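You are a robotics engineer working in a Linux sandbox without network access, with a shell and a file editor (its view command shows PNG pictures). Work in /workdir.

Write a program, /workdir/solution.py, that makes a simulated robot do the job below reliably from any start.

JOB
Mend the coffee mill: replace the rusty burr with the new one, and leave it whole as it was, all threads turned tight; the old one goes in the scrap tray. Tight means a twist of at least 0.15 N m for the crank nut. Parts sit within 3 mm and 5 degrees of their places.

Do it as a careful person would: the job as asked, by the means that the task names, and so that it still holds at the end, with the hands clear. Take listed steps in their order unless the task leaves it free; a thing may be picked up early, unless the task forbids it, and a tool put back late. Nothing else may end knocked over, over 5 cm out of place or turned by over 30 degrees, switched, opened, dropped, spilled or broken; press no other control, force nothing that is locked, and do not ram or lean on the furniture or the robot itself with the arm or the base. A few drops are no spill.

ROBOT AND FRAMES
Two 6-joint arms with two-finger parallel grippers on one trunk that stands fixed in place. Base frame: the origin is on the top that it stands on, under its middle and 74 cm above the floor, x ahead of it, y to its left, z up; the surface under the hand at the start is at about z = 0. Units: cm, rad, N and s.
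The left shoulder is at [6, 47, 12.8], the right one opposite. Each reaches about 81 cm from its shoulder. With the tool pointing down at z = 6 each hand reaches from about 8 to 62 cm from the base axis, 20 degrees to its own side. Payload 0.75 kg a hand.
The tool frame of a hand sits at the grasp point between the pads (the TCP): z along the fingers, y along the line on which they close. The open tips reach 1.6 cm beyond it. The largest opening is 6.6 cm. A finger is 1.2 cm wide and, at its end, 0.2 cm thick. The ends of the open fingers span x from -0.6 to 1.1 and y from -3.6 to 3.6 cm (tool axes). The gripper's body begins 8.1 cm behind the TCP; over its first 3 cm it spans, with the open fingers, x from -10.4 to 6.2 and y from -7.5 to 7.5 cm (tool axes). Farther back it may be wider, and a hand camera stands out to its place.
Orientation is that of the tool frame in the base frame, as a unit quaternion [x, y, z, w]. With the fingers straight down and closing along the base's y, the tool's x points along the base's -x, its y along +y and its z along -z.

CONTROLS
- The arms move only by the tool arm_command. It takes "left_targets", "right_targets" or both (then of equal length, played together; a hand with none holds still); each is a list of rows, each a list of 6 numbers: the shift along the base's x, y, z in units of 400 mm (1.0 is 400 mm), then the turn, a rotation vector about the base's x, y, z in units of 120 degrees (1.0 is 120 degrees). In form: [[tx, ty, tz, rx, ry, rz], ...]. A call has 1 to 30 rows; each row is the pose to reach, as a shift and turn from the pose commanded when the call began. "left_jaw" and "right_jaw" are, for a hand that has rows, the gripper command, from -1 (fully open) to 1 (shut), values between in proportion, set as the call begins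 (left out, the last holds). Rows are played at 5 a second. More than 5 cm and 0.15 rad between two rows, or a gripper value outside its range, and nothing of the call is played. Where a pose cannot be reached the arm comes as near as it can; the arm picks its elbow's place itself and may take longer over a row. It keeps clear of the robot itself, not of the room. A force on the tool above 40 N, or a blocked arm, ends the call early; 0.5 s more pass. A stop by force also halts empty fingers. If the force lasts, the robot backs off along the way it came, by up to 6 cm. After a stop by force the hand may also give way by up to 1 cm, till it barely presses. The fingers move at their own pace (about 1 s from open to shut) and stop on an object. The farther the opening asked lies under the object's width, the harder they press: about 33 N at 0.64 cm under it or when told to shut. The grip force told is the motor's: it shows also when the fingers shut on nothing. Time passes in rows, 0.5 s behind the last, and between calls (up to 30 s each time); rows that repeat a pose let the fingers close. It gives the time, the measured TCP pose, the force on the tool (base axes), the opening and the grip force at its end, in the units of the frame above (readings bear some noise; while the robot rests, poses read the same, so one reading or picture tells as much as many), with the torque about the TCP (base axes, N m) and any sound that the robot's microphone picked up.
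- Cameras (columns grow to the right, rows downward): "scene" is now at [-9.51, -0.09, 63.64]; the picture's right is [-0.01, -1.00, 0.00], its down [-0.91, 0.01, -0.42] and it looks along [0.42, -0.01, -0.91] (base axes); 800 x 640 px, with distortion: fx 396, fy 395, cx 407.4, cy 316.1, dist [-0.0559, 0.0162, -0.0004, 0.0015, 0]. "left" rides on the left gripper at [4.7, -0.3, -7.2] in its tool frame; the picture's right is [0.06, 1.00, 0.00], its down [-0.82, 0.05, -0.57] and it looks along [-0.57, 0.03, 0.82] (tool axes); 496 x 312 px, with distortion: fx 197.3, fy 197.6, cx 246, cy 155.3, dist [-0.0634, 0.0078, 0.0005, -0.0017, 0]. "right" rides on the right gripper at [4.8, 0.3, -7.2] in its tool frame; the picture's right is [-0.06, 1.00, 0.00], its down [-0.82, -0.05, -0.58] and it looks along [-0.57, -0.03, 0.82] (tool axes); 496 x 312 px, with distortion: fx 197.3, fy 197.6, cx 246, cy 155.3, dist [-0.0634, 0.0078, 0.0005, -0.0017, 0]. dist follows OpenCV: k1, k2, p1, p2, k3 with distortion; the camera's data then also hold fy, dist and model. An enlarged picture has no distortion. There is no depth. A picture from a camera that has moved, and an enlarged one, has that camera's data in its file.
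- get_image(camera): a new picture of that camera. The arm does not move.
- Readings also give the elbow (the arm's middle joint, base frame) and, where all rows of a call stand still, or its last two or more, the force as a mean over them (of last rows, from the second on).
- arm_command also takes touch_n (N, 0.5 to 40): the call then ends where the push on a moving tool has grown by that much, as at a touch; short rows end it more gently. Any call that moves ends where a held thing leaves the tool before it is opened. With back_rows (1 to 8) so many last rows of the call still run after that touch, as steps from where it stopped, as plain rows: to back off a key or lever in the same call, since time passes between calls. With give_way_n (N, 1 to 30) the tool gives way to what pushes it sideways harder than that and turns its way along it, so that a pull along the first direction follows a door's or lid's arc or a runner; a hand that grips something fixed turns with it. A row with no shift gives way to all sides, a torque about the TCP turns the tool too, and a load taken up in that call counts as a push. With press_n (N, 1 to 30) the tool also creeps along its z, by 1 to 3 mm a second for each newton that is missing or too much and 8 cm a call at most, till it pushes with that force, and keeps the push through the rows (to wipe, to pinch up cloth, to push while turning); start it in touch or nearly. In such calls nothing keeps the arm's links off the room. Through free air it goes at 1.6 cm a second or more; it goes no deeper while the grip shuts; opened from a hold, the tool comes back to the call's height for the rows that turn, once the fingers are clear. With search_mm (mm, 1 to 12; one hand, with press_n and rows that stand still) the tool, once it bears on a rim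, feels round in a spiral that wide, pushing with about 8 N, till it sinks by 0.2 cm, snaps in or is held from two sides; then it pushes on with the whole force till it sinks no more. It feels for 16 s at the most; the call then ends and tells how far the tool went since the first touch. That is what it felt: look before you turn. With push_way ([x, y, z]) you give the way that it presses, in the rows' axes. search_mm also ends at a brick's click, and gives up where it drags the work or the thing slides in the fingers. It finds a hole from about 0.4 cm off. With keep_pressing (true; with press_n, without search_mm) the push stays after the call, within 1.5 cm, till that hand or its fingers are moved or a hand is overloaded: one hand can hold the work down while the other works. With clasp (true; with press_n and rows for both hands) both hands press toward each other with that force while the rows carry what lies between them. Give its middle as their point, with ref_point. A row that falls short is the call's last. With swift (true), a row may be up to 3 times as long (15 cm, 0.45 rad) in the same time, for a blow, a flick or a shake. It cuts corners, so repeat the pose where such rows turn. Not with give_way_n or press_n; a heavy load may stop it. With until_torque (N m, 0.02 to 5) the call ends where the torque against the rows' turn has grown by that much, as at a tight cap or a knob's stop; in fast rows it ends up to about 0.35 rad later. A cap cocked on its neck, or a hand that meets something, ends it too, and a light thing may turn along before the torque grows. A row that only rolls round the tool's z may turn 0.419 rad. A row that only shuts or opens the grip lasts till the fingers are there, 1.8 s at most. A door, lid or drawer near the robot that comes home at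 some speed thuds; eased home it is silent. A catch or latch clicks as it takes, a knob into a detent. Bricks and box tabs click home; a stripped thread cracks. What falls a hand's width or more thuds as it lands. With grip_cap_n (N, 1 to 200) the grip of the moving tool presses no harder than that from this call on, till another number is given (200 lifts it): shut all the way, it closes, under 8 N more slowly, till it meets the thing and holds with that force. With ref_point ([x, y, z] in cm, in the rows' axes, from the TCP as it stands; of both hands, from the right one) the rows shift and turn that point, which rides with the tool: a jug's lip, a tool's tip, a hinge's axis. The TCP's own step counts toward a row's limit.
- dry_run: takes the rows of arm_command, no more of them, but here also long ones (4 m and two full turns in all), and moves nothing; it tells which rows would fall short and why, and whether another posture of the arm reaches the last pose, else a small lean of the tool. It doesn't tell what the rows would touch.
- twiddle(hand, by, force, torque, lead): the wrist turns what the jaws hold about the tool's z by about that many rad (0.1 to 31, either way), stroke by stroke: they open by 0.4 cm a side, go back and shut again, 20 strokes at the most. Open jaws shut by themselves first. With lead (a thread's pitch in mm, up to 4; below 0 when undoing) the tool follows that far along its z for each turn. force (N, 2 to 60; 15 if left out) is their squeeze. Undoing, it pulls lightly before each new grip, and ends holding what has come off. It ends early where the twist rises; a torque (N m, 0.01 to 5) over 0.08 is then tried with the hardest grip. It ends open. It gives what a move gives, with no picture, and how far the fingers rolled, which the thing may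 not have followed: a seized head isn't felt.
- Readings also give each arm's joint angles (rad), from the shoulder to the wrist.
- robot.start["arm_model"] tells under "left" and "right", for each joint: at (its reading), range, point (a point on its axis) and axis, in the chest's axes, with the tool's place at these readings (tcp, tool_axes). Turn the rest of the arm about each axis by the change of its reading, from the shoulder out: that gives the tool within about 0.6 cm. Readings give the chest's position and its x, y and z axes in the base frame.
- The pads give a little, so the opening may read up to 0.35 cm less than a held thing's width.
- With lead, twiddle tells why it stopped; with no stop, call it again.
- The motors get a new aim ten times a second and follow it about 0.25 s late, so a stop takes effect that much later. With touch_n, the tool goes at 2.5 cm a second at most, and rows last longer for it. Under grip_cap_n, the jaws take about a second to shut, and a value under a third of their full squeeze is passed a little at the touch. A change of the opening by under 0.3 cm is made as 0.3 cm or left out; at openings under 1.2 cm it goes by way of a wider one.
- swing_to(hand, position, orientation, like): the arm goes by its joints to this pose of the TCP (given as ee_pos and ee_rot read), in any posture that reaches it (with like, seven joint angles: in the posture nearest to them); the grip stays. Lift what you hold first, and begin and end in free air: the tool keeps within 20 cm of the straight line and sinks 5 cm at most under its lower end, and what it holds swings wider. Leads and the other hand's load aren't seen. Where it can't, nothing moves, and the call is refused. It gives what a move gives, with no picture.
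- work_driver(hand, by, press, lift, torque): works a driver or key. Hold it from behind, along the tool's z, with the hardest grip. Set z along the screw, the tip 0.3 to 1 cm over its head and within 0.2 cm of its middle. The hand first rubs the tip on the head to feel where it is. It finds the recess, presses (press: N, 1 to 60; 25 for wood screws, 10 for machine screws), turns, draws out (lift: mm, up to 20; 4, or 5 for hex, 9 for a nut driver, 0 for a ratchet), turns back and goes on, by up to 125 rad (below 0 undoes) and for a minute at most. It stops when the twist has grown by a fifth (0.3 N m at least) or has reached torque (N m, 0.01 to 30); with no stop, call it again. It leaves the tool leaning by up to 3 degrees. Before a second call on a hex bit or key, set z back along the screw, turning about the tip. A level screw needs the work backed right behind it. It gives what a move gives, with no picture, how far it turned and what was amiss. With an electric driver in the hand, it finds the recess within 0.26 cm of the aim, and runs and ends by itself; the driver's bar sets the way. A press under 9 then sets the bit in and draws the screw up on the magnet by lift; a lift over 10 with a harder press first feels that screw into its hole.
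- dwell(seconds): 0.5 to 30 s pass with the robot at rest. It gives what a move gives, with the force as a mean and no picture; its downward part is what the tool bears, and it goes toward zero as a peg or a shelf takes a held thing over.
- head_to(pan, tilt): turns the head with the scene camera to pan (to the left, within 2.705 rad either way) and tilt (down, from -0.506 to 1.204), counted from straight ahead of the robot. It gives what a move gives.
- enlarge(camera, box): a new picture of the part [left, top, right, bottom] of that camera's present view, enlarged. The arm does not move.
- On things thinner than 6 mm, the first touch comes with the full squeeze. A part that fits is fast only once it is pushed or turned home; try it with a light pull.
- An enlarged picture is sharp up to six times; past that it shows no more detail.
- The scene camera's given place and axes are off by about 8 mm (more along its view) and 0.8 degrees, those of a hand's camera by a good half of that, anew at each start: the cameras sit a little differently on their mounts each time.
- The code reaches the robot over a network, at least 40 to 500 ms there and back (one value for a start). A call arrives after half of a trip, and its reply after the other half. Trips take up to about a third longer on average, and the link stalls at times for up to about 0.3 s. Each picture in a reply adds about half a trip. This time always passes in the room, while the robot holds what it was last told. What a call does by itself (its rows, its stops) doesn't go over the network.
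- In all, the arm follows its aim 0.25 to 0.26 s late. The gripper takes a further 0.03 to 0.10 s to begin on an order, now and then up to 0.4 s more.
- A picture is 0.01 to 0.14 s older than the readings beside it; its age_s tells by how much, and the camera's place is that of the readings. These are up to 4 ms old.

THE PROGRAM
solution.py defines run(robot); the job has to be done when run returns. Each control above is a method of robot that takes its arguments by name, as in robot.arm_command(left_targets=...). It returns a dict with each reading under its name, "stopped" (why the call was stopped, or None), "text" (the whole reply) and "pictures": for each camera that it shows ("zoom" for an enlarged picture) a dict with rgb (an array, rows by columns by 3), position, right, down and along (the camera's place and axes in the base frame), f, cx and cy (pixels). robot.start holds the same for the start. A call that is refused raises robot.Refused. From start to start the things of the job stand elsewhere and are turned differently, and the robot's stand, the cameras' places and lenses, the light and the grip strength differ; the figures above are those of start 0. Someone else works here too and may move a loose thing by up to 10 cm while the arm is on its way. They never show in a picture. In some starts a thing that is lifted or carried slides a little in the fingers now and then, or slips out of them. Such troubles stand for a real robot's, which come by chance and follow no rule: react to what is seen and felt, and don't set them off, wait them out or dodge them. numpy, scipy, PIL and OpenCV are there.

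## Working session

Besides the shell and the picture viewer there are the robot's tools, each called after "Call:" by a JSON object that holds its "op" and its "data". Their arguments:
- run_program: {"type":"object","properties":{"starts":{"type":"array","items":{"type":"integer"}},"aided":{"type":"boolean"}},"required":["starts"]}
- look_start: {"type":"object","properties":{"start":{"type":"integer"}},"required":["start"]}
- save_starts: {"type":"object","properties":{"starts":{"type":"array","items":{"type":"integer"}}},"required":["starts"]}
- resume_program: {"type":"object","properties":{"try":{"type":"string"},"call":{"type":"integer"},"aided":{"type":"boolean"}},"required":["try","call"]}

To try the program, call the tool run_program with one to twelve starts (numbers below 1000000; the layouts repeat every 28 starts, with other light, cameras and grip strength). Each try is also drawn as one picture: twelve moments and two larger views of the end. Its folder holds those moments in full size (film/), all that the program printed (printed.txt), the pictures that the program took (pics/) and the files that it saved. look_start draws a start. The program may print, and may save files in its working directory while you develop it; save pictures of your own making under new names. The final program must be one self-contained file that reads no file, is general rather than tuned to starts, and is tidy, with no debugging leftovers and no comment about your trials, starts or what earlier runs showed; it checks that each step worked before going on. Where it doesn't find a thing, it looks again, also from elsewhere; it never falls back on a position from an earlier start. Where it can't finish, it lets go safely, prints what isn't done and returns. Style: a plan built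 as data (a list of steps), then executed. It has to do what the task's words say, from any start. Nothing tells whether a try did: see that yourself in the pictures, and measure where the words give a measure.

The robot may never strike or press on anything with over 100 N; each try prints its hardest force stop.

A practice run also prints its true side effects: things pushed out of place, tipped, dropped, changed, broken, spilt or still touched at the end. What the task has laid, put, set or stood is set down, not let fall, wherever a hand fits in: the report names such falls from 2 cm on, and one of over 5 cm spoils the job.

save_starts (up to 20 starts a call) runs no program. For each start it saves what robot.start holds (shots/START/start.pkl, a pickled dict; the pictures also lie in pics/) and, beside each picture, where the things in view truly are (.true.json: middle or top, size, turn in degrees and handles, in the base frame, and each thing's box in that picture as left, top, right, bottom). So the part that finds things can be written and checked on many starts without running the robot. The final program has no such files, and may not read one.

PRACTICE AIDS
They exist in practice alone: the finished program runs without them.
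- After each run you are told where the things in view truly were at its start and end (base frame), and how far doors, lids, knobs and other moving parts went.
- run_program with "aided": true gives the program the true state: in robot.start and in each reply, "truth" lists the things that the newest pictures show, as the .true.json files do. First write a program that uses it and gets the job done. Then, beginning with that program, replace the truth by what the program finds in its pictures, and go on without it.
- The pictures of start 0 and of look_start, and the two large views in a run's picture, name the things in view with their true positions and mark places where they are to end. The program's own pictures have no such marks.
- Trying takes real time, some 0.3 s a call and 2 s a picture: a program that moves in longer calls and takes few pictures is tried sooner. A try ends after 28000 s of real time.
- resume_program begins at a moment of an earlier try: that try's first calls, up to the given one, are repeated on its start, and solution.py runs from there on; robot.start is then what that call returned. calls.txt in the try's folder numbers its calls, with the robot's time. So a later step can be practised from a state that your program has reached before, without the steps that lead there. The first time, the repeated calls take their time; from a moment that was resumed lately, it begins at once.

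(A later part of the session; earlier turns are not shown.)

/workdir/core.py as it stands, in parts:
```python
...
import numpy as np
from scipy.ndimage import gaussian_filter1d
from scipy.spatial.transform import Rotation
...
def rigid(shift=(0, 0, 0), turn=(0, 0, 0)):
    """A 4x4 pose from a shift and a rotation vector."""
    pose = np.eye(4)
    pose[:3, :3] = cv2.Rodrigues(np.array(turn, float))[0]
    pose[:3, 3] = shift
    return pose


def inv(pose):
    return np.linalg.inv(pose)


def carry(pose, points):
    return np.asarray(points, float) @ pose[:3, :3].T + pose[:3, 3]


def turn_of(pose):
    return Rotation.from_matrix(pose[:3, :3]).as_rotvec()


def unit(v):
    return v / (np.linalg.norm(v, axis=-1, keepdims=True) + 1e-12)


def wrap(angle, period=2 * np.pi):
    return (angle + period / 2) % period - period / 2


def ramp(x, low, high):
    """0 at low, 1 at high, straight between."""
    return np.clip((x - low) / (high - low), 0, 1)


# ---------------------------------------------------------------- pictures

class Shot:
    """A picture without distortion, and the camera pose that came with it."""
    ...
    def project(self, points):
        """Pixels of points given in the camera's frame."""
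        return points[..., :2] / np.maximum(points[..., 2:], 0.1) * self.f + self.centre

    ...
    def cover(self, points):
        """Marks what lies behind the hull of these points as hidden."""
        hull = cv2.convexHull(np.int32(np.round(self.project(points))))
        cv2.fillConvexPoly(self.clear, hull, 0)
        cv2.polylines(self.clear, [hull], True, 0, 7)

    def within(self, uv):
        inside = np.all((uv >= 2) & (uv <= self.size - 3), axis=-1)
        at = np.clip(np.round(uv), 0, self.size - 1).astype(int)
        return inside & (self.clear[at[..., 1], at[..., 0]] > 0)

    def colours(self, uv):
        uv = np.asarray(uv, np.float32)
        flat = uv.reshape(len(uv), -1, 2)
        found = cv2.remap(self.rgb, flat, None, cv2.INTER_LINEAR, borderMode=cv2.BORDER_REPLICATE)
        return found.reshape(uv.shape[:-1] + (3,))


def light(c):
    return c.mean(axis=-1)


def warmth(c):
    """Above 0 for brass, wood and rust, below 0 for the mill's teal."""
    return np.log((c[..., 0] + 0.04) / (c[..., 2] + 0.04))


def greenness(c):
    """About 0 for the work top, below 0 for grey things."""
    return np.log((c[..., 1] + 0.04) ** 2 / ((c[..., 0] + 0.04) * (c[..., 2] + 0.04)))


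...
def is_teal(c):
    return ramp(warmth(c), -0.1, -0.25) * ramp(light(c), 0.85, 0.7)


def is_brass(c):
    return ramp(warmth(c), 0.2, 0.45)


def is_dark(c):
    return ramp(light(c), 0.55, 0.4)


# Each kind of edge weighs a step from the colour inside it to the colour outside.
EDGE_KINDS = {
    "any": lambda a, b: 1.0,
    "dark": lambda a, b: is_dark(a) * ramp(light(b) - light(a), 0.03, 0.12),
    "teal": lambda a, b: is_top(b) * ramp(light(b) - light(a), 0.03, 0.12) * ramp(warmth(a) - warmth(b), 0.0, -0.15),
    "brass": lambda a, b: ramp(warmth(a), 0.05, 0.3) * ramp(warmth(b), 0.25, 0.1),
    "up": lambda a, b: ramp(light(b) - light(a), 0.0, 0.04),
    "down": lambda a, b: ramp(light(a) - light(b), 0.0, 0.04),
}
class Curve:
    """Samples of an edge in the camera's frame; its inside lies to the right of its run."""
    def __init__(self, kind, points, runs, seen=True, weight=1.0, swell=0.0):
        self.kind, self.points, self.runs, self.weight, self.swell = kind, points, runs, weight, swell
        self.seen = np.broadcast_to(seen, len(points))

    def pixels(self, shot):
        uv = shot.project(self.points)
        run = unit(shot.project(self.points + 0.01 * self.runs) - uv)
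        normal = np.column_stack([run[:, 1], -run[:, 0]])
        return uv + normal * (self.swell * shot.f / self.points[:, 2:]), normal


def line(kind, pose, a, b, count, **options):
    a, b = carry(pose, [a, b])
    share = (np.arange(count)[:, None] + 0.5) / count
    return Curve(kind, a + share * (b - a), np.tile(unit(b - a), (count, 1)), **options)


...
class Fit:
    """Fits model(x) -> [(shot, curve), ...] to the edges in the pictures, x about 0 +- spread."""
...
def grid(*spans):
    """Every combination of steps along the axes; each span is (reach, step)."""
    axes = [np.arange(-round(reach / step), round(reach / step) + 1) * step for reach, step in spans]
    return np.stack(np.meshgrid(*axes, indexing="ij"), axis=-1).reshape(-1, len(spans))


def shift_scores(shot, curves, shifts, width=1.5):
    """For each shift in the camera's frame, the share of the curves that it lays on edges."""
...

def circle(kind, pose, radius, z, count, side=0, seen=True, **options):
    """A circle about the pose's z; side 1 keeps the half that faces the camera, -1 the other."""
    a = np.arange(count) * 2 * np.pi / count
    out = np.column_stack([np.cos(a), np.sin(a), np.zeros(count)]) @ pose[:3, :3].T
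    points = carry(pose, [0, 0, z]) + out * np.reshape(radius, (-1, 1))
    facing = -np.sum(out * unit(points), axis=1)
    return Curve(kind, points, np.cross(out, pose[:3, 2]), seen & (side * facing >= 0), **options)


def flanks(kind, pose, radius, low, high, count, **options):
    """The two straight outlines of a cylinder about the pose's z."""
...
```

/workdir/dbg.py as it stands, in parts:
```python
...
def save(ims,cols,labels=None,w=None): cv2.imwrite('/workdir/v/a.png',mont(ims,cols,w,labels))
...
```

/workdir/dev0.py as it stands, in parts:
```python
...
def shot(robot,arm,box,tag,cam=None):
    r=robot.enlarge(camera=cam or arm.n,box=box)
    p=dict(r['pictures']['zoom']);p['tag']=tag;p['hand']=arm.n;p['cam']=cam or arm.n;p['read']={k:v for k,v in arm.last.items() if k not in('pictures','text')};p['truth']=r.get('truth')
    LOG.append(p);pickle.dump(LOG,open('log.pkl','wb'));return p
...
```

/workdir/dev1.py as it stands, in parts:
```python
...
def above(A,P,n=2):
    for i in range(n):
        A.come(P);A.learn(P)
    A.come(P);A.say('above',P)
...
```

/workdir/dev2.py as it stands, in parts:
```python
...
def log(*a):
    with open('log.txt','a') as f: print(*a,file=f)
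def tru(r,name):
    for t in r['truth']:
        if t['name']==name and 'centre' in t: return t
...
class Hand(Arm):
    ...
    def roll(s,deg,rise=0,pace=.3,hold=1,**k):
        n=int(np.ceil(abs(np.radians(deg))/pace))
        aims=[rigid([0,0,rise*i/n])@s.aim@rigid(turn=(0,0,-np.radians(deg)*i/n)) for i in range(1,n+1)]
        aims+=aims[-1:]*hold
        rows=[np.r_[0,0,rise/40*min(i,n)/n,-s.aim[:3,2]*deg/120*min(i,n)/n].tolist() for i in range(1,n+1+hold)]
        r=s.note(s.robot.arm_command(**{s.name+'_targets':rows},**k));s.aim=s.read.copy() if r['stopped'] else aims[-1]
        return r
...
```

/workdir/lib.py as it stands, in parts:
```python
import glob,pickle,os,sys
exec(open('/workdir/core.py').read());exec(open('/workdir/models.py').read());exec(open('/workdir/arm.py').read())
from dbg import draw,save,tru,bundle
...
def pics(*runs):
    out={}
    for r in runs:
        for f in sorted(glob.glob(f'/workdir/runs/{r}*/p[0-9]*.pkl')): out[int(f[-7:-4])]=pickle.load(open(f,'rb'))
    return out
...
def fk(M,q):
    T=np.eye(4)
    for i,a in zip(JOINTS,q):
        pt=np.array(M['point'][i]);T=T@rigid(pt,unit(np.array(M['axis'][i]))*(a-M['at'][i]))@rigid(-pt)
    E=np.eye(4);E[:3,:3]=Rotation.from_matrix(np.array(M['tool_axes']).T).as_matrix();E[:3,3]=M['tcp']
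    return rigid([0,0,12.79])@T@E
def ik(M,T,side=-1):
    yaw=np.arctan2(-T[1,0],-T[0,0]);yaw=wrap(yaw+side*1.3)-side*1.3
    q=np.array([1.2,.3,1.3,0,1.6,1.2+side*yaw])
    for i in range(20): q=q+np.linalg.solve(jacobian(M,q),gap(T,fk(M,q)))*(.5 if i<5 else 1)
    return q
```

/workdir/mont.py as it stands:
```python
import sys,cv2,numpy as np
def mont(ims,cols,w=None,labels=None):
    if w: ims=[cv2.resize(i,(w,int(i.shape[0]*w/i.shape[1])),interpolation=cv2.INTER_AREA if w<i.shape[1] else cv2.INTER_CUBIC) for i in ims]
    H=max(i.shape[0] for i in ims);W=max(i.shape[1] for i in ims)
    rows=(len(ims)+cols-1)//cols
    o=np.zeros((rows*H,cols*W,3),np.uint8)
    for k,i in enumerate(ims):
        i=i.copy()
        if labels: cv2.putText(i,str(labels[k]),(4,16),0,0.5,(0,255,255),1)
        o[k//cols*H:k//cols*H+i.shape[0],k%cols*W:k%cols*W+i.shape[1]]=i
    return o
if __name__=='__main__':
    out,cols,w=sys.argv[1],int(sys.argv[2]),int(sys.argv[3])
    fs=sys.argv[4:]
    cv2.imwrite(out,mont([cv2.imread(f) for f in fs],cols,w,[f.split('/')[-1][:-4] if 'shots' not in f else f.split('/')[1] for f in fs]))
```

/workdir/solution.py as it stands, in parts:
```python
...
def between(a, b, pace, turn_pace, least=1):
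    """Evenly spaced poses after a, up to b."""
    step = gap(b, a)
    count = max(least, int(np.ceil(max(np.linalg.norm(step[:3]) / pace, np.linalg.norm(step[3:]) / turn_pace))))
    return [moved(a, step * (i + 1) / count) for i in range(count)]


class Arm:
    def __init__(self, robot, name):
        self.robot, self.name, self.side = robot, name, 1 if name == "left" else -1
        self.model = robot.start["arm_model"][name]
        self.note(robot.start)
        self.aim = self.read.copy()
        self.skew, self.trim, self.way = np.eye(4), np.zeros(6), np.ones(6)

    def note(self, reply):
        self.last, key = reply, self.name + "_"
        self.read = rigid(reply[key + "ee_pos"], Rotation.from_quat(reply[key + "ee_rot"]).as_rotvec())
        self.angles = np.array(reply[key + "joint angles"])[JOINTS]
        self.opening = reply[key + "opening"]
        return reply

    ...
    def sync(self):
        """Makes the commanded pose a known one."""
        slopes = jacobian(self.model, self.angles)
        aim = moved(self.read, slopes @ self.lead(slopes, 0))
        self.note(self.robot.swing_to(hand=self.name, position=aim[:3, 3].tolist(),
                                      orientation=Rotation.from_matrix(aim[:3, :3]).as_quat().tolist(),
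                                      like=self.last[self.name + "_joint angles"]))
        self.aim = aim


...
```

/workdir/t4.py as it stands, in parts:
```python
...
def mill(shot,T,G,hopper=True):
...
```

```bash
cd /workdir && python - <<'E'
s=open('core.py').read()
s=s.replace("from scipy.ndimage import gaussian_filter1d","from scipy.ndimage import distance_transform_edt, gaussian_filter1d")
s=s.replace('''def ramp(x''','''def placed(point, yaw=0.0):
    return rigid(point, (0, 0, yaw))


def yaw_of(pose):
    return np.arctan2(pose[1, 0], pose[0, 0])


def tilt_of(pose):
    return np.arccos(min(abs(pose[2, 2]), 1))


def raised(pose, height):
    return rigid((0, 0, height)) @ pose


def nudged(pose, x, pivot):
    """The pose, shifted by x[:3] and turned by x[3:] about a height on its axis, in its own frame."""
    return pose @ rigid(np.add((0, 0, pivot), x[:3]), x[3:]) @ rigid((0, 0, -pivot))


def gap(a, b):
    """The shift and the turn that take pose b to pose a."""
    return np.r_[a[:3, 3] - b[:3, 3], turn_of(a @ inv(b))]


def moved(pose, step):
    out = rigid(turn=step[3:]) @ pose
    out[:3, 3] = pose[:3, 3] + step[:3]
    return out


def ramp(x''')
s=s.replace('''def is_brass(c):
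    return ramp(warmth(c), 0.2, 0.45)
''','''def is_brass(c):
    return ramp(warmth(c), 0.35, 0.7)


def is_rust(c):
    return ramp(warmth(c), 0.1, 0.3) * ramp(greenness(c), -0.2, -0.35)


def is_steel(c):
    return ramp(greenness(c), -0.05, -0.15) * ramp(np.abs(warmth(c)), 0.35, 0.2) * ramp(light(c), 0.25, 0.4)


def is_red(c):
    return ramp(np.log((c[..., 0] + 0.04) / (c[..., 1] + 0.04)), 0.6, 0.9)
''')
s=s.replace('''    "up": lambda a, b: ramp(light(b) - light(a), 0.0, 0.04),
''','''    "warm": lambda a, b: ramp(warmth(a) - warmth(b), 0.05, 0.2),
''')
open('core.py','w').write(s)
E
cat > models.py <<'E'


# ---------------------------------------------------------------- shapes (cm)

PLATE_Z = 7.27
TIP_Z = 17.14
KNOB_REACH = 4.6
DOWN = rigid(turn=(0, np.pi, 0))


def finger_outline(tool, opening):
    edges = (((0.918, 0.272, 1.367), (1.4, 1.281, -1.0), 25),
             ((-1.736, 0.452, -3.0), (-0.093, -0.003, 1.533), 30),
             ((0.053, -0.002, 1.535), (0.736, 0.005, 1.543), 8))
    curves = []
    for a, b, count in edges:
        a, b = np.add(a, (0, opening / 2, 0)), np.add(b, (0, opening / 2, 0))
        curves += [line("dark", tool, a, b, count), line("dark", tool, b * (1, -1, 1), a * (1, -1, 1), count)]
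    return curves


def cover_fingers(shot, tool, opening):
    finger = np.array([(0.88, 0, 1.55), (0.92, 0.27, 1.37), (1.8, 2.2, -3),
                       (-0.09, 0, 1.53), (-1.74, 0.45, -3), (-1.74, 2.5, -3)])
    for side in (1, -1):
        shot.cover(carry(tool, (finger + (0, opening / 2, 0)) * (1, side, 1)))


def body_outline(mill, hopper):
    """The mill's two plates against the work top."""
    eye, bevel, curves = inv(mill)[:3, 3], 0.25, []
    for half, low, high, other_z, other_half in ((5.99, 6.43, PLATE_Z, 0.3, 6.75), (6.61, 0, 1.0, 7.0, 6.15)):
        for quarter in range(4):
            side = mill @ placed((0, 0, 0), quarter * np.pi / 2)
            z = low + bevel if inv(side)[0, 3] > half else high - bevel
            edge = line("teal", side, (half - bevel, half - 0.3, z), (half - bevel, 0.3 - half, z), 40, swell=bevel)
            sight = carry(inv(mill), edge.points) - eye
            sight = sight[:, :2] / sight[:, 2:]
            edge.seen = np.abs(eye[:2] + sight * (other_z - eye[2])).max(axis=1) > other_half
            if hopper:
                edge.seen &= np.linalg.norm(eye[:2] + sight * (12.6 - eye[2]), axis=1) > 4.55
            curves.append(edge)
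    return curves


def tip_outline(mill):
    """The threaded end of the spindle."""
    return [circle("any", mill, 0.298, TIP_Z, 24), circle("any", mill, 0.395, 16.98, 24, -1),
            *flanks("any", mill, 0.395, 15.9, 16.98, 8)]


def teeth(kind, pose, count, inner, outer, low, high):
    """The outline of a toothed disc."""
    a = np.arange(1, 2 * count + 2) * np.pi / count
    corners = np.column_stack([np.cos(a), np.sin(a)]) * np.where(np.arange(len(a)) % 2, inner, outer)[:, None]
    runs = np.repeat(corners[:-1] - corners[1:], 2, axis=0)
    points = np.repeat(corners[1:], 2, axis=0) + runs * np.tile([0.3, 0.7], 2 * count)[:, None]
    eye = inv(pose)[:2, 3] - points
    z = np.where(eye[:, 1] * runs[:, 0] > eye[:, 0] * runs[:, 1], low, high)
    return Curve(kind, carry(pose, np.column_stack([points, z])), unit(runs) @ pose[:3, :2].T)


def bore(pose, z):
    return [circle("any", pose, 0.572, z, 32), circle("any", pose, 0.452, z - 0.12, 24, weight=0.5)]


def rim(pose):
    return [circle("brass", pose, 4.295, 5.52, 80, -1, swell=0.08), circle("any", pose, 4.295, 4.6, 80, 1, swell=0.08)]


def nut_outline(pose):
    return [circle("any", pose, 1.204, 1.7, 48, 1), circle("any", pose, 1.246, 1.68, 48, -1),
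            circle("any", pose, 0.444, 1.7, 32), circle("any", pose, 1.23, 0.03, 48, 1, weight=0.5)]


def crank_outline(pose):
    knob = pose @ rigid((0, KNOB_REACH, 0))
    return [circle("any", pose, 1.178, 1.39, 48), circle("any", pose, 1.19, 0.0, 48, 1, weight=0.5), *bore(pose, 1.4),
            line("any", pose, (0.63, 3.4, 0.6), (0.63, 1.4, 0.6), 12),
            line("any", pose, (-0.63, 1.4, 0.6), (-0.63, 3.4, 0.6), 12),
            circle("warm", knob, 1.1, 2.32, 32, -1), circle("any", knob, 0.7, 3.06, 24, weight=0.5)]


def ring_outline(pose):
    return [teeth("dark", pose, 12, 1.642, 1.904, 0.015, 0.98), *bore(pose, 1.0)]


def sleeve_outline(pose):
    return [circle("any", pose, 0.9, 1.78, 48), circle("any", pose, 0.89, 0.0, 48, 1), *bore(pose, 1.8),
            *flanks("any", pose, 0.9, 0.1, 1.7, 6)]


def hopper_outline(pose):
    curves = [circle("any", pose, 0.867, 4.39, 32), circle("any", pose, 2.04, 2.54, 48), *bore(pose, 4.4), *rim(pose)]
    for third in (1, 3, 5):
        spoke = pose @ placed((0, 0, 3.77), third * np.pi / 3)
        curves += [line("any", spoke, (1.1, 0.18, 0), (2.8, 0.18, 0), 10), line("any", spoke, (2.8, -0.18, 0), (1.1, -0.18, 0), 10)]
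    return curves


def burr_outline(pose):
    return [circle("any", pose, 0.886, 2.97, 48), circle("any", pose, 1.855, 0.0, 64, 1), *bore(pose, 3.0)]


class Part:
    """A piece of the mill. Its frame lies at the foot of its bore; place is that frame as last known."""

    def __init__(self, name, outline, colour, seat, height, width, radius, grip, period=None):
        self.name, self.outline, self.colour, self.period = name, outline, colour, period
        self.seat, self.height, self.width, self.radius, self.grip = seat, height, width, radius, grip
        self.place = None

    def face(self):
        """Points on its upper face."""
        a = np.arange(10) * np.pi / 5
        radius = (0.57 + self.width / 2 * 0.92) / 2
        return np.column_stack([radius * np.cos(a), radius * np.sin(a), np.full(10, self.height)])

    def hull(self):
        a = np.arange(16) * np.pi / 8
        top = 5.6 if self.radius > 4 else self.height
        return np.array([(self.radius * np.cos(t), self.radius * np.sin(t), z) for t in a for z in (0, top)])


def make_parts():
    """By name: outline, colour; the height of its foot on the mill, its hub's height and width, its
    radius, the TCP's height over its foot in a grip, and the turn after which it looks the same."""
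    return {row[0]: Part(*row) for row in (
        ("nut", nut_outline, is_brass, 15.87, 1.7, 2.5, 1.3, 1.9),
        ("crank", crank_outline, is_steel, 14.47, 1.4, 2.4, 1.2, 1.85, 2 * np.pi),
        ("ring", ring_outline, is_dark, 13.47, 1.0, 3.8, 1.9, 1.72, np.pi / 6),
        ("sleeve", sleeve_outline, is_steel, 11.67, 1.8, 1.8, 0.9, 2.05),
        ("hopper", hopper_outline, is_brass, PLATE_Z, 4.4, 1.8, 4.4, 5.2, 2 * np.pi / 3),
        ("rusty burr", burr_outline, is_rust, PLATE_Z, 3.0, 1.8, 1.9, 3.75),
        ("new burr", burr_outline, is_steel, PLATE_Z, 3.0, 1.8, 1.9, 3.75))}


# ---------------------------------------------------------------- finding things


def refine(shot, outline, guess, pivot, doubt, start=None, reaches=(5, 3, 2, 2)):
    """Fits a pose in the camera's frame. doubt is the covariance of the guess's nudge."""
    root = np.linalg.cholesky(doubt)
    start = None if start is None else np.linalg.solve(root, start)
    fit = Fit(lambda u: [(shot, c) for c in outline(nudged(guess, root @ u, pivot))], np.ones(6), start, reaches)
    fit.nudge, fit.doubt = root @ fit.x, root @ np.linalg.inv(fit.info) @ root.T
    fit.pose = nudged(guess, fit.nudge, pivot)
    return fit


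def peaks(points, scores, apart, count):
    """The indices of the best points that lie apart from each other."""
    scores, found = scores.copy(), []
    while len(found) < count and scores.max() > 0:
        found.append(int(np.argmax(scores)))
        scores[np.linalg.norm(points - points[found[-1]], axis=1) < apart] = 0
    return found


def colour_scores(shot, part, pose, shifts):
    uv = shot.project(carry(pose, part.face())[:, None] + shifts)
    seen = shot.within(uv)
    return np.sum(part.colour(shot.colours(uv)) * seen, axis=0) / np.maximum(seen.sum(axis=0), 5)


def find_part(shot, part, guess, reach, spread, turn=0.0):
    """The best fit of the part within reach (x, y, z) and turn of a guess in the camera's frame, or None."""
    pixel = np.linalg.norm(carry(guess, (0, 0, part.height))) / shot.f
    shifts = grid((reach[0], 1.5 * pixel), (reach[1], 1.5 * pixel), (reach[2], 0.12))
    likeness = np.concatenate([colour_scores(shot, part, guess, some @ guess[:3, :3].T)
                               for some in np.array_split(shifts, len(shifts) // 20000 + 1)])
    best = np.argsort(-likeness)[:30000]
    shifts = shifts[best[likeness[best] > 0.3]]
    if not len(shifts):
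        return None
    round_edges = [c for c in part.outline(guess) if not part.period or c.round]
    scores = shift_scores(shot, round_edges, shifts @ guess[:3, :3].T)
    yaws = grid((min(turn, part.period / 2), 0.05))[:, 0] if part.period else [0.0]
    near, fits = grid((2 * pixel, pixel), (2 * pixel, pixel), (0, 1)), []
    for index in peaks(shifts, scores, 0.3, 3):
        tries = []
        for yaw in yaws:
            pose = guess @ placed(shifts[index], yaw)
            score = shift_scores(shot, part.outline(pose), near @ guess[:3, :3].T)
            tries.append((score.max(), rigid(guess[:3, :3] @ near[np.argmax(score)]) @ pose))
        pose = max(tries, key=lambda t: t[0])[1]
        start = np.r_[0, 0, shifts[index, 2], 0, 0, 0]
        fit = refine(shot, part.outline, pose @ rigid(-start[:3]), part.height, np.diag(np.square(spread)), start, (3, 2, 2))
        fit.likeness = colour_scores(shot, part, fit.pose, np.zeros((1, 3)))[0]
        fits.append(fit)
    return max(fits, key=lambda f: f.support)


def fit_mount(shot, opening, given):
    """The true pose of a hand's camera in its tool frame, from the outline of the fingers."""
    def mount(x):
        return rigid(x[:3]) @ given @ rigid(turn=x[3:])

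    shifts = grid((1.2, 0.06), (1.2, 0.06), (0, 1))
    shift = shifts[np.argmax(shift_scores(shot, finger_outline(inv(given), opening), shifts, 3))]
    fit = Fit(lambda x: [(shot, c) for c in finger_outline(inv(mount(x)), opening)],
              [0.4] * 3 + [0.006] * 3, np.r_[-given[:3, :3] @ shift, 0, 0, 0], (14, 10, 8, 5, 3, 2, 2))
    return mount(fit.x), fit
E
python - <<'E'
s=open('/workdir/core.py').read()
s=s.replace('''        self.seen = np.broadcast_to(seen, len(points))
''','''        self.seen, self.round = np.broadcast_to(seen, len(points)), False
''')
s=s.replace('''    return Curve(kind, points, np.cross(out, pose[:3, 2]), seen & (side * facing >= 0), **options)
''','''    curve = Curve(kind, points, np.cross(out, pose[:3, 2]), side * facing >= 0, **options)
    curve.round = centred
    return curve
''').replace("side=0, seen=True, **options","side=0, centred=True, **options")
open('/workdir/core.py','w').write(s)
s=open('/workdir/models.py').read()
s=s.replace('circle("warm", knob, 1.1, 2.32, 32, -1), circle("any", knob, 0.7, 3.06, 24, weight=0.5)','circle("warm", knob, 1.1, 2.32, 32, -1, False), circle("any", knob, 0.7, 3.06, 24, 0, False, weight=0.5)')
open('/workdir/models.py','w').write(s)
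E
cat > t11.py <<'E'
from lib import *
import time
P=pics('016_start0','017','018');G0,C=pickle.load(open('cal1.pkl','rb'));M=P[60]['model'];C=dict(C)
off=np.radians([.85,.56,-.1,-2.08,-.82,-2.26]);mc=rigid([0,-.02,-.01],np.radians([.04,.2,.14]))
def cam(i):
    if i in C: return rigid([14.5,-5,0])@inv(C[i])
    p=P[i];read=Shot(p).pose@inv(p['given']);q=ik(M,read);return fk(M,q+off)@inv(fk(M,q))@read@p['mount']@mc
parts=make_parts()
J={'nut':('crank nut',[36,37,73,47],[33,34,35]),'crank':('mill crank',[45,46,47,83,55,66],[42,43,44]),'ring':('setting ring',[54,55,65,84],[51,52,53]),'sleeve':('spacer sleeve',[64,65,84,66],[61,62,63]),'hopper':('bean hopper',[72,73,89],[69,70,71]),'rusty burr':('rusty burr',[82,83,87],[79,80,81])}
for name,(tn,rest,held) in J.items():
    part=parts[name]
    for i in rest+held:
        p=P[i];s=Shot(p);cover_fingers(s,inv(p['mount']),p['opening']);t=tru(p,tn);W=cam(i);t0=time.time()
        if i in rest:
            c=np.array(t['centre'])*[1,1,0]+[3,-4,0];f=find_part(s,part,inv(W)@placed(c),(10,10,0),[.3,.3,.15,.01+.05*(name=='crank'),.01,.1],4);Q=W@f.pose if f else None
        else:
            g=inv(p['mount'])@rigid([0,0,part.grip])@DOWN@placed((0,0,0),-np.pi/2*(name=='crank'));f=find_part(s,part,g,(.6,.6,.4),[.3,.3,.3,.03,.03,.1],.3);Q=p['mount']@f.pose if f else None
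        print(name,i,f and ('%.2f %.0f %.2f'%(f.share,f.support,f.likeness),Q[:3,3],np.degrees(np.r_[Q[:2,2],yaw_of(Q)])),t['centre'] if i in rest else '','%.1fs'%(time.time()-t0))
E
python t11.py | sed 's/array//g'
```

```text
nut 36 ('0.82 74 1.00', ([ 30.24, -18.19,  -0.09]), ([ 0.02, -0.04,  0.  ])) [30.2, -18.2, 0.9] 0.2s
nut 37 ('0.87 80 1.00', ([ 30.27, -18.18,  -0.09]), ([-0.14,  0.07,  0.  ])) [30.2, -18.2, 0.9] 0.1s
nut 73 ('0.86 78 1.00', ([ 30.22, -18.08,  -0.04]), ([0.07, 0.01, 0.  ])) [30.2, -18.2, 0.9] 0.1s
nut 47 ('0.78 52 1.00', ([ 30.22, -18.21,   0.01]), ([ 0.18,  0.03, -0.  ])) [30.2, -18.2, 0.9] 0.1s
nut 33 ('0.67 48 1.00', ([-0.37, -0.01,  1.72]), ([   2.28,    0.43, -179.99]))  0.2s
nut 34 ('0.74 54 1.00', ([-0.4 , -0.  ,  1.75]), ([   2.1 ,    0.15, -179.99]))  0.2s
nut 35 ('0.77 53 1.00', ([-0.24,  0.01,  1.55]), ([   0.4 ,   -0.46, -179.99]))  0.1s
crank 45 ('0.82 104 0.98', ([ 22.57, -23.4 ,  -0.09]), ([ 0.08,  3.79, -1.78])) [22.6, -21.1, 1.5] 1.1s
crank 46 ('0.79 122 0.97', ([ 22.57, -23.17,  -0.16]), ([ 0.19, -3.98, -0.46])) [22.6, -21.1, 1.5] 0.9s
crank 47 ('0.80 124 1.00', ([ 22.62, -23.44,  -0.03]), ([ 0.4 ,  2.94, -0.66])) [22.6, -21.1, 1.5] 1.1s
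crank 83 ('0.83 130 1.00', ([ 22.66, -23.69,  -0.1 ]), ([ 0.5 ,  2.76, -3.23])) [22.7, -21.3, 1.5] 1.2s
crank 55 ('0.70 108 0.99', ([ 22.53, -23.36,   0.12]), ([ 0.17, -2.51,  0.37])) [22.6, -21.1, 1.5] 1.0s
crank 66 ('0.61 44 0.17', ([ 21.78, -23.23,   0.03]), ([ 0.02,  0.57, -0.49])) [22.6, -21.1, 1.5] 0.9s
crank 42 ('0.80 84 0.89', ([0.43, 0.  , 1.79]), ([ -3.06,   0.33, -86.85]))  0.4s
crank 43 ('0.85 88 0.89', ([ 0.43, -0.  ,  1.79]), ([ -2.96,   0.46, -88.86]))  0.3s
crank 44 ('0.86 86 0.95', ([0.43, 0.01, 1.6 ]), ([ -0.64,   0.49, -88.41]))  0.3s
ring 54 ('0.81 75 0.71', ([ 14.85, -23.49,   0.01]), ([0.14, 0.15, 1.99])) [14.8, -23.4, 0.5] 0.2s
ring 55 ('0.86 79 0.89', ([ 14.87, -23.47,   0.07]), ([-0.  ,  0.05,  2.1 ])) [14.8, -23.4, 0.5] 0.1s
ring 65 ('0.85 72 0.59', ([ 14.9 , -23.43,   0.01]), ([ 0.02, -0.02,  7.47])) [14.8, -23.4, 0.5] 0.1s
ring 84 ('0.80 74 1.00', ([ 14.8 , -23.37,  -0.06]), ([ 0.07, -0.01,  7.28])) [14.8, -23.4, 0.5] 0.1s
ring 51 ('0.78 66 1.00', ([-0.04,  0.  ,  1.31]), ([ -0.28,   0.18, 179.63]))  0.1s
ring 52 ('0.82 70 1.00', ([-0.04,  0.  ,  1.31]), ([ -0.47,   0.24, 179.74]))  0.1s
ring 53 ('0.83 71 0.99', ([-0.04,  0.  ,  1.31]), ([ -0.35,   0.29, 179.8 ]))  0.1s
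sleeve 64 ('0.94 118 0.94', ([  8.94, -21.16,  -0.  ]), ([ 0.08,  0.04, -0.  ])) [8.8, -21.1, 0.9] 0.2s
sleeve 65 ('0.90 113 0.92', ([  8.93, -21.13,  -0.07]), ([ 0.11, -0.04, -0.  ])) [8.8, -21.1, 0.9] 0.1s
sleeve 84 ('0.78 98 0.84', ([  8.82, -21.1 ,  -0.1 ]), ([-0.11, -0.23,  0.  ])) [8.8, -21.1, 0.9] 0.1s
sleeve 66 ('0.81 103 0.88', ([  8.83, -21.12,  -0.13]), ([-0.08, -0.11,  0.  ])) [8.8, -21.1, 0.9] 0.1s
sleeve 61 ('0.85 76 0.71', ([-0.05,  0.01,  1.76]), ([   0.06,   -0.02, -180.  ]))  0.2s
sleeve 62 ('0.85 77 0.90', ([-0.04,  0.01,  1.73]), ([  0.25,  -0.03, 180.  ]))  0.2s
sleeve 63 ('0.85 76 0.98', ([-0.06, -0.  ,  1.77]), ([  0.25,   0.31, 180.  ]))  0.2s
hopper 72 ('0.72 147 1.00', ([28.91, -7.03, -0.08]), ([-0.31,  0.29,  0.31])) [28.9, -7.0, 2.8] 1.3s
hopper 73 ('0.80 203 1.00', ([28.88, -6.97, -0.06]), ([ 0.01, -0.14,  0.86])) [28.9, -7.0, 2.8] 0.7s
hopper 89 ('0.72 175 1.00', ([28.81, -7.01,  0.05]), ([ 0.29, -0.11,  0.88])) [28.9, -7.0, 2.8] 0.5s
hopper 69 ('0.78 119 1.00', ([-0.14, -0.04,  5.04]), ([  0.39,   0.66, 179.98]))  0.4s
hopper 70 ('0.75 114 1.00', ([-0.14, -0.04,  5.04]), ([  0.33,   0.69, 179.95]))  0.5s
hopper 71 ('0.75 113 1.00', ([-0.1 , -0.03,  4.73]), ([  0.11,   0.55, 179.53]))  0.4s
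rusty burr 82 ('0.75 86 0.33', ([ 21.13, -16.64,   0.04]), ([-0.19,  0.  ,  0.  ])) [21.1, -16.6, 1.5] 0.1s
rusty burr 83 ('0.70 80 0.28', ([ 21.13, -16.63,   0.  ]), ([0.2 , 0.01, 0.  ])) [21.1, -16.6, 1.5] 0.1s
rusty burr 87 None [21.1, -16.6, 1.5] 0.0s
rusty burr 79 ('0.43 44 0.25', ([-0.  ,  0.03,  4.03]), ([ -0.19,  -2.9 , 179.86]))  0.1s
rusty burr 80 ('0.70 70 0.23', ([-0.04, -0.  ,  3.91]), ([ -0.57,   0.03, 180.  ]))  0.1s
rusty burr 81 ('0.65 64 0.31', ([0.03, 0.02, 3.47]), ([  0.48,  -0.32, 180.  ]))  0.1s
```

```bash
cd /workdir && grep -h "stopped in row" runs/016_start5/log.txt | cut -c120-400; cat > arm.py <<'E'


# ---------------------------------------------------------------- the arms

JOINTS = [0, 1, 3, 4, 5, 6]
ARM_LENGTH = 59.0
HAND_LENGTH = 20.0


class Mishap(Exception):
    """Something did not go as expected."""


def between(a, b, pace, turn_pace, least=1):
    """Evenly spaced poses after a, up to b."""
    step = gap(b, a)
    count = max(least, int(np.ceil(max(np.linalg.norm(step[:3]) / pace, np.linalg.norm(step[3:]) / turn_pace))))
    return [moved(a, step * (i + 1) / count) for i in range(count)]


def upright(point, yaw=0.0):
    """A tool pose with the fingers down; the camera looks from behind towards yaw."""
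    return placed(point, yaw) @ DOWN


class Arm:
    """Moves one arm through true poses, allowing for its joints' offsets, sag and friction."""

    def __init__(self, robot, name):
        self.robot, self.name, self.side = robot, name, 1 if name == "left" else -1
        self.model = robot.start["arm_model"][name]
        self.chest = rigid(robot.start["chest position"])
        self.shoulder = carry(self.chest, self.model["point"][1])
        self.offsets, self.trim, self.way = np.zeros(6), np.zeros(6), np.zeros(6)
        self.note(robot.start)
        self.sync()

    def note(self, reply):
        self.last, key = reply, self.name + "_"
        self.read = rigid(reply[key + "ee_pos"], Rotation.from_quat(reply[key + "ee_rot"]).as_rotvec())
        self.angles = np.array(reply[key + "joint angles"])[JOINTS]
        self.opening = reply[key + "opening"]
        return reply

    def chain(self, angles):
        """The tool's pose at these angles, and how it shifts and turns for one rad of each joint."""
        pose, axes, points = self.chest, [], []
        for i, angle in zip(JOINTS, angles):
            axis, point = unit(np.array(self.model["axis"][i])), np.array(self.model["point"][i])
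            axes.append(pose[:3, :3] @ axis)
            points.append(carry(pose, point))
            pose = pose @ rigid(point, axis * (angle - self.model["at"][i])) @ rigid(-point)
        pose = pose @ rigid(self.model["tcp"], Rotation.from_matrix(np.transpose(self.model["tool_axes"])).as_rotvec())
        return pose, np.vstack([np.cross(axes, pose[:3, 3] - points).T, np.transpose(axes)])

    def bias(self, angles, offsets):
        """What takes a pose as it is read to the true one."""
        return self.chain(angles + offsets)[0] @ inv(self.chain(angles)[0])

    @property
    def pose(self):
        return self.bias(self.angles, self.offsets) @ self.read

    def in_range(self, yaw):
        """The same yaw, counted within the wrist's range."""
        middle = -self.side * 1.2
        return middle + wrap(yaw - middle)

    def yaw(self, pose):
        return self.in_range(yaw_of(pose @ DOWN))

    def ceiling(self, point):
        """How high the TCP gets over this point with the fingers down."""
        room = ARM_LENGTH ** 2 - np.sum((point[:2] - self.shoulder[:2]) ** 2)
        return self.shoulder[2] - HAND_LENGTH + np.sqrt(max(room, 0))

    def lead(self, slopes, way):
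        """How far each joint's aim must lie from it, to move that way against weight and friction."""
        reach = np.linalg.norm(slopes[:2, 0])
        middle = np.array([0, -0.52 * reach, -5, 0, 0, 0])
        friction = np.array([2.5, 2 + 0.42 * reach, 6, 2.5, 5, 3.5])
        return (middle + friction * way) / 1000 + self.trim

    def sync(self):
        """Makes the commanded pose a known one."""
        slopes = self.chain(self.angles)[1]
        aim = moved(self.read, slopes @ self.lead(slopes, 0))
        self.note(self.robot.swing_to(hand=self.name, position=aim[:3, 3].tolist(),
                                      orientation=Rotation.from_matrix(aim[:3, :3]).as_quat().tolist(),
                                      like=self.last[self.name + "_joint angles"]))
        self.aim = aim

    def command(self, steps, opening=None, **options):
        """Plays shifts and turns from the commanded pose; tells whether all were played."""
        if opening is not None:
            options[self.name + "_jaw"] = float(np.clip(1 - opening / 3.3, -1, 1))
        options[self.name + "_targets"] = (np.array(steps) / np.repeat([40, np.radians(120)], 3)).tolist()
        stopped = self.note(self.robot.arm_command(**options))["stopped"]
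        self.aim = self.read.copy() if stopped else moved(self.aim, steps[-1])
        if stopped and not ("until_torque" in options and "torque" in stopped):
            raise Mishap(stopped)
        return not stopped

    def follow(self, path, rest=True, **options):
        """Moves through true poses, one a row. With rest, each joint ends in the middle of its friction."""
        angles, mark, aims = self.angles, self.angles, [self.aim]
        residue = gap(self.read, self.chain(angles)[0])
        for pose in path:
            for _ in range(2):
                read = inv(self.bias(angles, self.offsets)) @ pose
                end, slopes = self.chain(angles)
                angles = angles + np.clip(np.linalg.solve(slopes, gap(read, end) - residue), -0.3, 0.3)
            turned = np.abs(angles - mark) > 0.003
            self.way = np.where(turned, np.sign(angles - mark), self.way)
            mark = np.where(turned, angles, mark)
            aims += between(aims[-1], moved(read, slopes @ self.lead(slopes, self.way)), 4.9, 0.145)
        aims = aims[1:] + aims[-1:]
        if rest:
            self.way = np.zeros(6)
            aims.append(moved(read, slopes @ self.lead(slopes, 0)))
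        while aims:
            turns = np.abs([self.yaw(aim) - self.yaw(self.aim) for aim in aims[:30]])
            count = int(np.argmax(turns > 2.8)) or len(turns)
            self.command([gap(aim, self.aim) for aim in aims[:count]], **options)
            aims = aims[count:]

    def line(self, a, b, pace):
        """Poses after a, up to b, turning the way that the wrist allows."""
        turn = self.yaw(b) - self.yaw(a)
        unturned = moved(b, np.r_[0, 0, 0, 0, 0, -turn])
        poses = between(a, unturned, pace, 0.12, max(1, int(np.ceil(abs(turn) / 0.125))))
        return [moved(pose, np.r_[0, 0, 0, 0, 0, turn * (i + 1) / len(poses)]) for i, pose in enumerate(poses)]

    def go(self, *poses, pace=3.0, **options):
        path = [self.pose]
        for pose in poses:
            path += self.line(path[-1], pose, pace)
        self.follow(path[1:], **options)

    def settle(self, goal, within, tries=6):
        """Comes at the goal again and again, every joint moving, till it is within so much of it."""
        for count in range(tries):
            miss, slopes = gap(goal, self.pose), self.chain(self.angles)[1]
            if np.linalg.norm(miss[:2]) < within and abs(miss[2]) < 2.5 * within:
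                return
            if count:
                self.trim += 0.25 * np.linalg.solve(slopes, np.clip(miss, -0.2, 0.2))
            back = moved(goal, -slopes @ [0.010, 0, 0.02, 0.012, -0.025, 0.012])
            self.follow([*between(self.pose, back, 3, 0.12), back, *between(back, goal, 9, 9, 3)])

    def roll(self, angle, rise=0.0, pace=0.3, **options):
        """Turns the last joint alone, anticlockwise as seen from above."""
        count = int(np.ceil(abs(angle) / pace))
        whole = np.r_[0, 0, rise, -self.aim[:3, 2] * angle]
        return self.command([whole * min(i + 1, count) / count for i in range(count + 1)], **options)

    def jaws(self, opening, **options):
        self.command(np.zeros((2, 6)), opening=opening, **options)


class Hand(Arm):
    """An arm with its camera. Each sight of the mill improves the joint offsets and the mill's place."""

    def __init__(self, robot, name, mill):
        pic = robot.start["pictures"][name]
        shot = Shot(pic)
        self.given = inv(rigid(robot.start[name + "_ee_pos"], Rotation.from_quat(robot.start[name + "_ee_rot"]).as_rotvec())) @ shot.pose
        super().__init__(robot, name)
        self.mount = fit_mount(shot, self.opening, self.given)[0]
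        self.full = [0, 0, *shot.size.tolist()]
        u, v = shot.project(carry(inv(self.mount), (-2.5, 0, 0)))
        v = min(v, shot.size[1])
        self.near = np.clip(np.round([u - 0.8 * shot.f, v - 1.0 * shot.f, u + 0.8 * shot.f, v]), 0, self.full[2:] * 2).tolist()
        self.mill, self.stand = mill, np.r_[mill[:2, 3], yaw_of(mill)]
        self.doubt = np.diag(np.square([0.015, 0.015, 0.02, 0.035, 0.035, 0.035, 0.8, 0.8, 0.025]))
        self.part = self.hold = None

    def look(self, wide=False):
        """A picture from the hand, with the camera's true pose."""
        shot = Shot(self.robot.enlarge(camera=self.name, box=self.full if wide else self.near)["pictures"]["zoom"])
        self.read = shot.pose @ inv(self.given)
        shot.pose = self.pose @ self.mount
        cover_fingers(shot, inv(self.mount), self.opening)
        return shot

    def sight(self, shot, outline, shifted=False):
        """Fits the mill in a picture just taken; tells whether it was there."""
        def seen(state):
            camera = self.bias(self.angles, state[:6]) @ self.read @ self.mount
            return inv(camera) @ placed((*state[6:8], 0), state[8]) @ rigid((0, 0, 12))

        state = np.r_[self.offsets, self.stand]
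        doubt = self.doubt + np.diag(np.square([0.0004] * 6 + ([4, 4, 0.25] if shifted else [0.04, 0.04, 0.004])))
        middle = seen(state)
        slopes = np.column_stack([gap(inv(middle) @ seen(state + 1e-4 * e), np.eye(4)) / 1e-4 for e in np.eye(9)])
        prior = slopes @ doubt @ slopes.T + np.diag(np.square([0.03] * 3 + [0.002] * 3))
        fit = find_mill(shot, outline, middle @ rigid((0, 0, -12)), prior)
        if fit.share < 0.5 or fit.support < 40:
            return False
        gain = doubt @ slopes.T @ inv(prior)
        self.offsets, self.stand = np.split(state + gain @ fit.nudge, [6])
        self.doubt = doubt - gain @ (prior - fit.doubt) @ gain.T
        shot.pose = self.pose @ self.mount
        mill = shot.pose @ fit.pose
        self.mill = placed(carry(mill, (0, 0, 15)) - (0, 0, 15), yaw_of(mill))
        return True

    def travel(self, goal, **options):
        """Goes up, across and down to the goal, high over the mill where the way leads near it."""
        start, hang = self.pose, self.hold[2, 3] if self.part else 1.6
        across = self.line(start, goal, 3.0)
        near = min(np.linalg.norm(pose[:2, 3] - self.mill[:2, 3]) for pose in [start, *across]) < 13.5
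        level = hang + (TIP_Z + 1.8 if near else 7.0)
        path = [start.copy(), *across]
        for pose in path:
            pose[2, 3] = min(max(pose[2, 3], level), self.ceiling(pose[:3, 3]))
        self.follow([*between(start, path[0], 3, 0.12), *path[1:], *between(path[-1], goal, 3, 0.12)], **options)
E
cat >> models.py <<'E'


def find_mill(shot, outline, guess, doubt):
    """Fits the mill, searching as far round the guess as its doubt asks."""
    sigma, start, reaches = np.sqrt(np.diag(doubt)), None, (6, 4, 3, 2, 2)
    if sigma[:2].max() > 0.3:
        step, tries = 4 * np.linalg.norm(carry(guess, (0, 0, PLATE_Z))) / shot.f, []
        shifts = grid((min(3.5 * sigma[0], 12), step), (min(3.5 * sigma[1], 12), step), (0, 1))
        for yaw in grid((3 * sigma[5], 0.06))[:, 0]:
            curves = [c.thinned(4) for c in outline(guess @ placed((0, 0, 0), yaw)) if len(c.points) >= 40]
            scores = shift_scores(shot, curves, shifts @ guess[:3, :3].T, 5)
            tries.append((scores.max(), np.r_[shifts[np.argmax(scores)], 0, 0, yaw]))
        start, reaches = max(tries, key=lambda t: t[0])[1], (14, 10, 8, 6, 4, 3, 2, 2)
    return refine(shot, outline, guess, 12, doubt, start, reaches)


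def top_view(shot, z):
    """The colours of the picture on the cells of the map, taken to lie at height z."""
    uv = shot.project(carry(inv(shot.pose), np.dstack([MAP, np.full(MAP.shape[:2], z)])))
    return shot.colours(uv) * shot.within(uv)[..., None]


def largest_patch(mask):
    """The middle and the area of the largest patch of map cells."""
    count, labels = cv2.connectedComponents(np.uint8(mask))
    if count < 2:
        return None, 0.0
    cells = MAP[labels == np.argmax(np.bincount(labels.ravel())[1:]) + 1]
    return np.array(cv2.minAreaRect(np.float32(cells))[0]), len(cells) * CELL ** 2


def mill_in_scene(shot):
    """The mill's place from its teal plate and brass hopper, or None."""
    colours = top_view(shot, PLATE_Z)
    teal = cv2.GaussianBlur(is_teal(colours), (0, 0), 4 / CELL)
    brass = cv2.GaussianBlur(is_brass(top_view(shot, 12.9)), (0, 0), 3 / CELL)
    guess = inv(shot.pose) @ rigid((*MAP.reshape(-1, 2)[np.argmax(teal * brass)], 0))
    fit = find_mill(shot, lambda mill: body_outline(mill, True) + rim(mill @ rigid((0, 0, PLATE_Z))), guess,
                    np.diag(np.square([2, 2, 0.5, 0.015, 0.015, 0.25])))
    mill = shot.pose @ fit.pose
    return placed(carry(mill, (0, 0, 8)) * (1, 1, 0), yaw_of(mill)) if fit.share > 0.4 else None


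def tray_in_scene(shot):
    """The middle of the red scrap tray, or None."""
    red = cv2.morphologyEx(np.uint8(is_red(top_view(shot, 2.0)) > 0.5), cv2.MORPH_CLOSE, np.ones((5, 5)))
    middle, area = largest_patch(red)
    return middle if area > 90 else None


def bare_cells(shot):
    """Where the picture shows bare work top, and where it shows the robot or nothing."""
    colours = cv2.blur(top_view(shot, 0), (2, 2))
    bare = (light(colours) > 0.4) & (np.abs(warmth(colours)) < 0.22) & (greenness(colours) > -0.11)
    return bare, light(colours) < 0.38
E
python - <<'E'
s=open('/workdir/models.py').read()
s=s.replace('''# ---------------------------------------------------------------- finding things

''','''# ---------------------------------------------------------------- finding things

CELL = 0.4
MAP = np.stack(np.meshgrid(np.arange(-6, 50, CELL), np.arange(-56, 56, CELL), indexing="ij"), axis=-1)

''')
s=s.replace("return ramp(warmth(c), 0.1, 0.3) * ramp(greenness(c), -0.2, -0.35)","")
open('/workdir/models.py','w').write(s)
s=open('/workdir/core.py').read()
s=s.replace('''    def pixels(self, shot):''','''    def thinned(self, step):
        return Curve(self.kind, self.points[::step], self.runs[::step], self.seen[::step], self.weight, self.swell)

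    def pixels(self, shot):''')
s=s.replace("return ramp(warmth(c), 0.1, 0.3) * ramp(greenness(c), -0.2, -0.35)","return ramp(np.log((c[..., 0] + 0.04) / (c[..., 1] + 0.04)), 0.12, 0.25)")
open('/workdir/core.py','w').write(s)
E
cat > t12.py <<'E'
from lib import *
import json,time
ims=[]
for k in range(28):
    st=pickle.load(open(f'shots/{k}/start.pkl','rb'));s=Shot(st['pictures']['scene']);T=json.load(open(f'shots/{k}/pics/000_scene.true.json'));T={'truth':T if isinstance(T,list) else T['things']}
    t0=time.time();m=mill_in_scene(s);t=tray_in_scene(s)
    print(k,None if m is None else np.r_[m[:2,3]-tru(T,'coffee mill')['centre'][:2],np.degrees(yaw_of(m))],None if t is None else t-tru(T,'scrap tray')['centre'][:2],round(time.time()-t0,1),end=' | ' if k%2==0 else '\n')
    b,u=bare_cells(s);ims.append(np.uint8(np.dstack([b*120+u*120,b*200,b*120]))[::-1,::-1])
save(ims,6)
E
python t12.py
```

```text
g=26.2 stopped in row 7 (right hand): the held thing left the tool; the commanded pose is now the measured one
0 [ 0.48 -0.15  0.05] [-0.55 -1.03] 0.3 | 1 [ 1.13 -1.07  0.18] [ 0.26 -1.57] 0.3
2 [-0.05 -1.54 -0.77] [-0.38 -1.92] 0.3 | 3 [ 0.16  0.33 -0.01] [-0.61 -0.37] 0.3
4 [0.74 1.74 0.05] [0.32 1.75] 0.4 | 5 [-1.32  0.32 -0.93] [-0.96  1.16] 0.3
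6 [ 0.47 -0.7  -0.24] [ 1.11 -0.3 ] 0.3 | 7 [1.21 0.1  0.28] [ 0.53 -0.2 ] 0.4
8 [-0.42  0.57 -0.62] [0.44 1.21] 0.3 | 9 [ 1.    0.33 -0.44] [1.26 0.59] 0.3
10 [ 0.53 -0.12 -0.46] [ 0.25 -0.07] 0.3 | 11 [ 1.91 -0.62 -0.32] [ 1.2 -1. ] 0.3
12 [0.34 0.21 0.08] [-0.86 -0.2 ] 0.3 | 13 [-0.62 -0.47 -0.68] [-0.36 -0.19] 0.3
14 [ 2.19 -0.67 -0.09] [ 1.59 -0.62] 0.3 | 15 [ 1.21 -1.06 -0.69] [ 1.06 -1.22] 0.3
16 [ 0.5   0.05 -0.14] [-0.8 -1.2] 0.3 | 17 [-1.48 -0.42  0.75] [-2.84 -0.62] 0.3
18 [ 0.51 -0.25 -0.62] [ 0.29 -0.8 ] 0.3 | 19 [-1.59 -0.13 -0.34] [-1.95 -0.12] 0.3
20 [-0.56  1.05  0.54] [-1.31  1.24] 0.3 | 21 [ 1.44 -0.66  0.25] [ 0.82 -0.62] 0.3
22 [ 1.49  0.79 -0.16] [0.64 0.25] 0.3 | 23 [-0.97  1.25  0.97] [-1.7   0.94] 0.3
24 [0.44 1.54 1.32] [-0.73  1.79] 0.3 | 25 [ 0.93 -0.07 -0.11] [ 0.67 -0.61] 0.3
26 [ 0.98  0.56 -0.19] [0.12 0.24] 0.3 | 27 [-1.33  0.3  -0.82] [-1.4  0.5] 0.3
```

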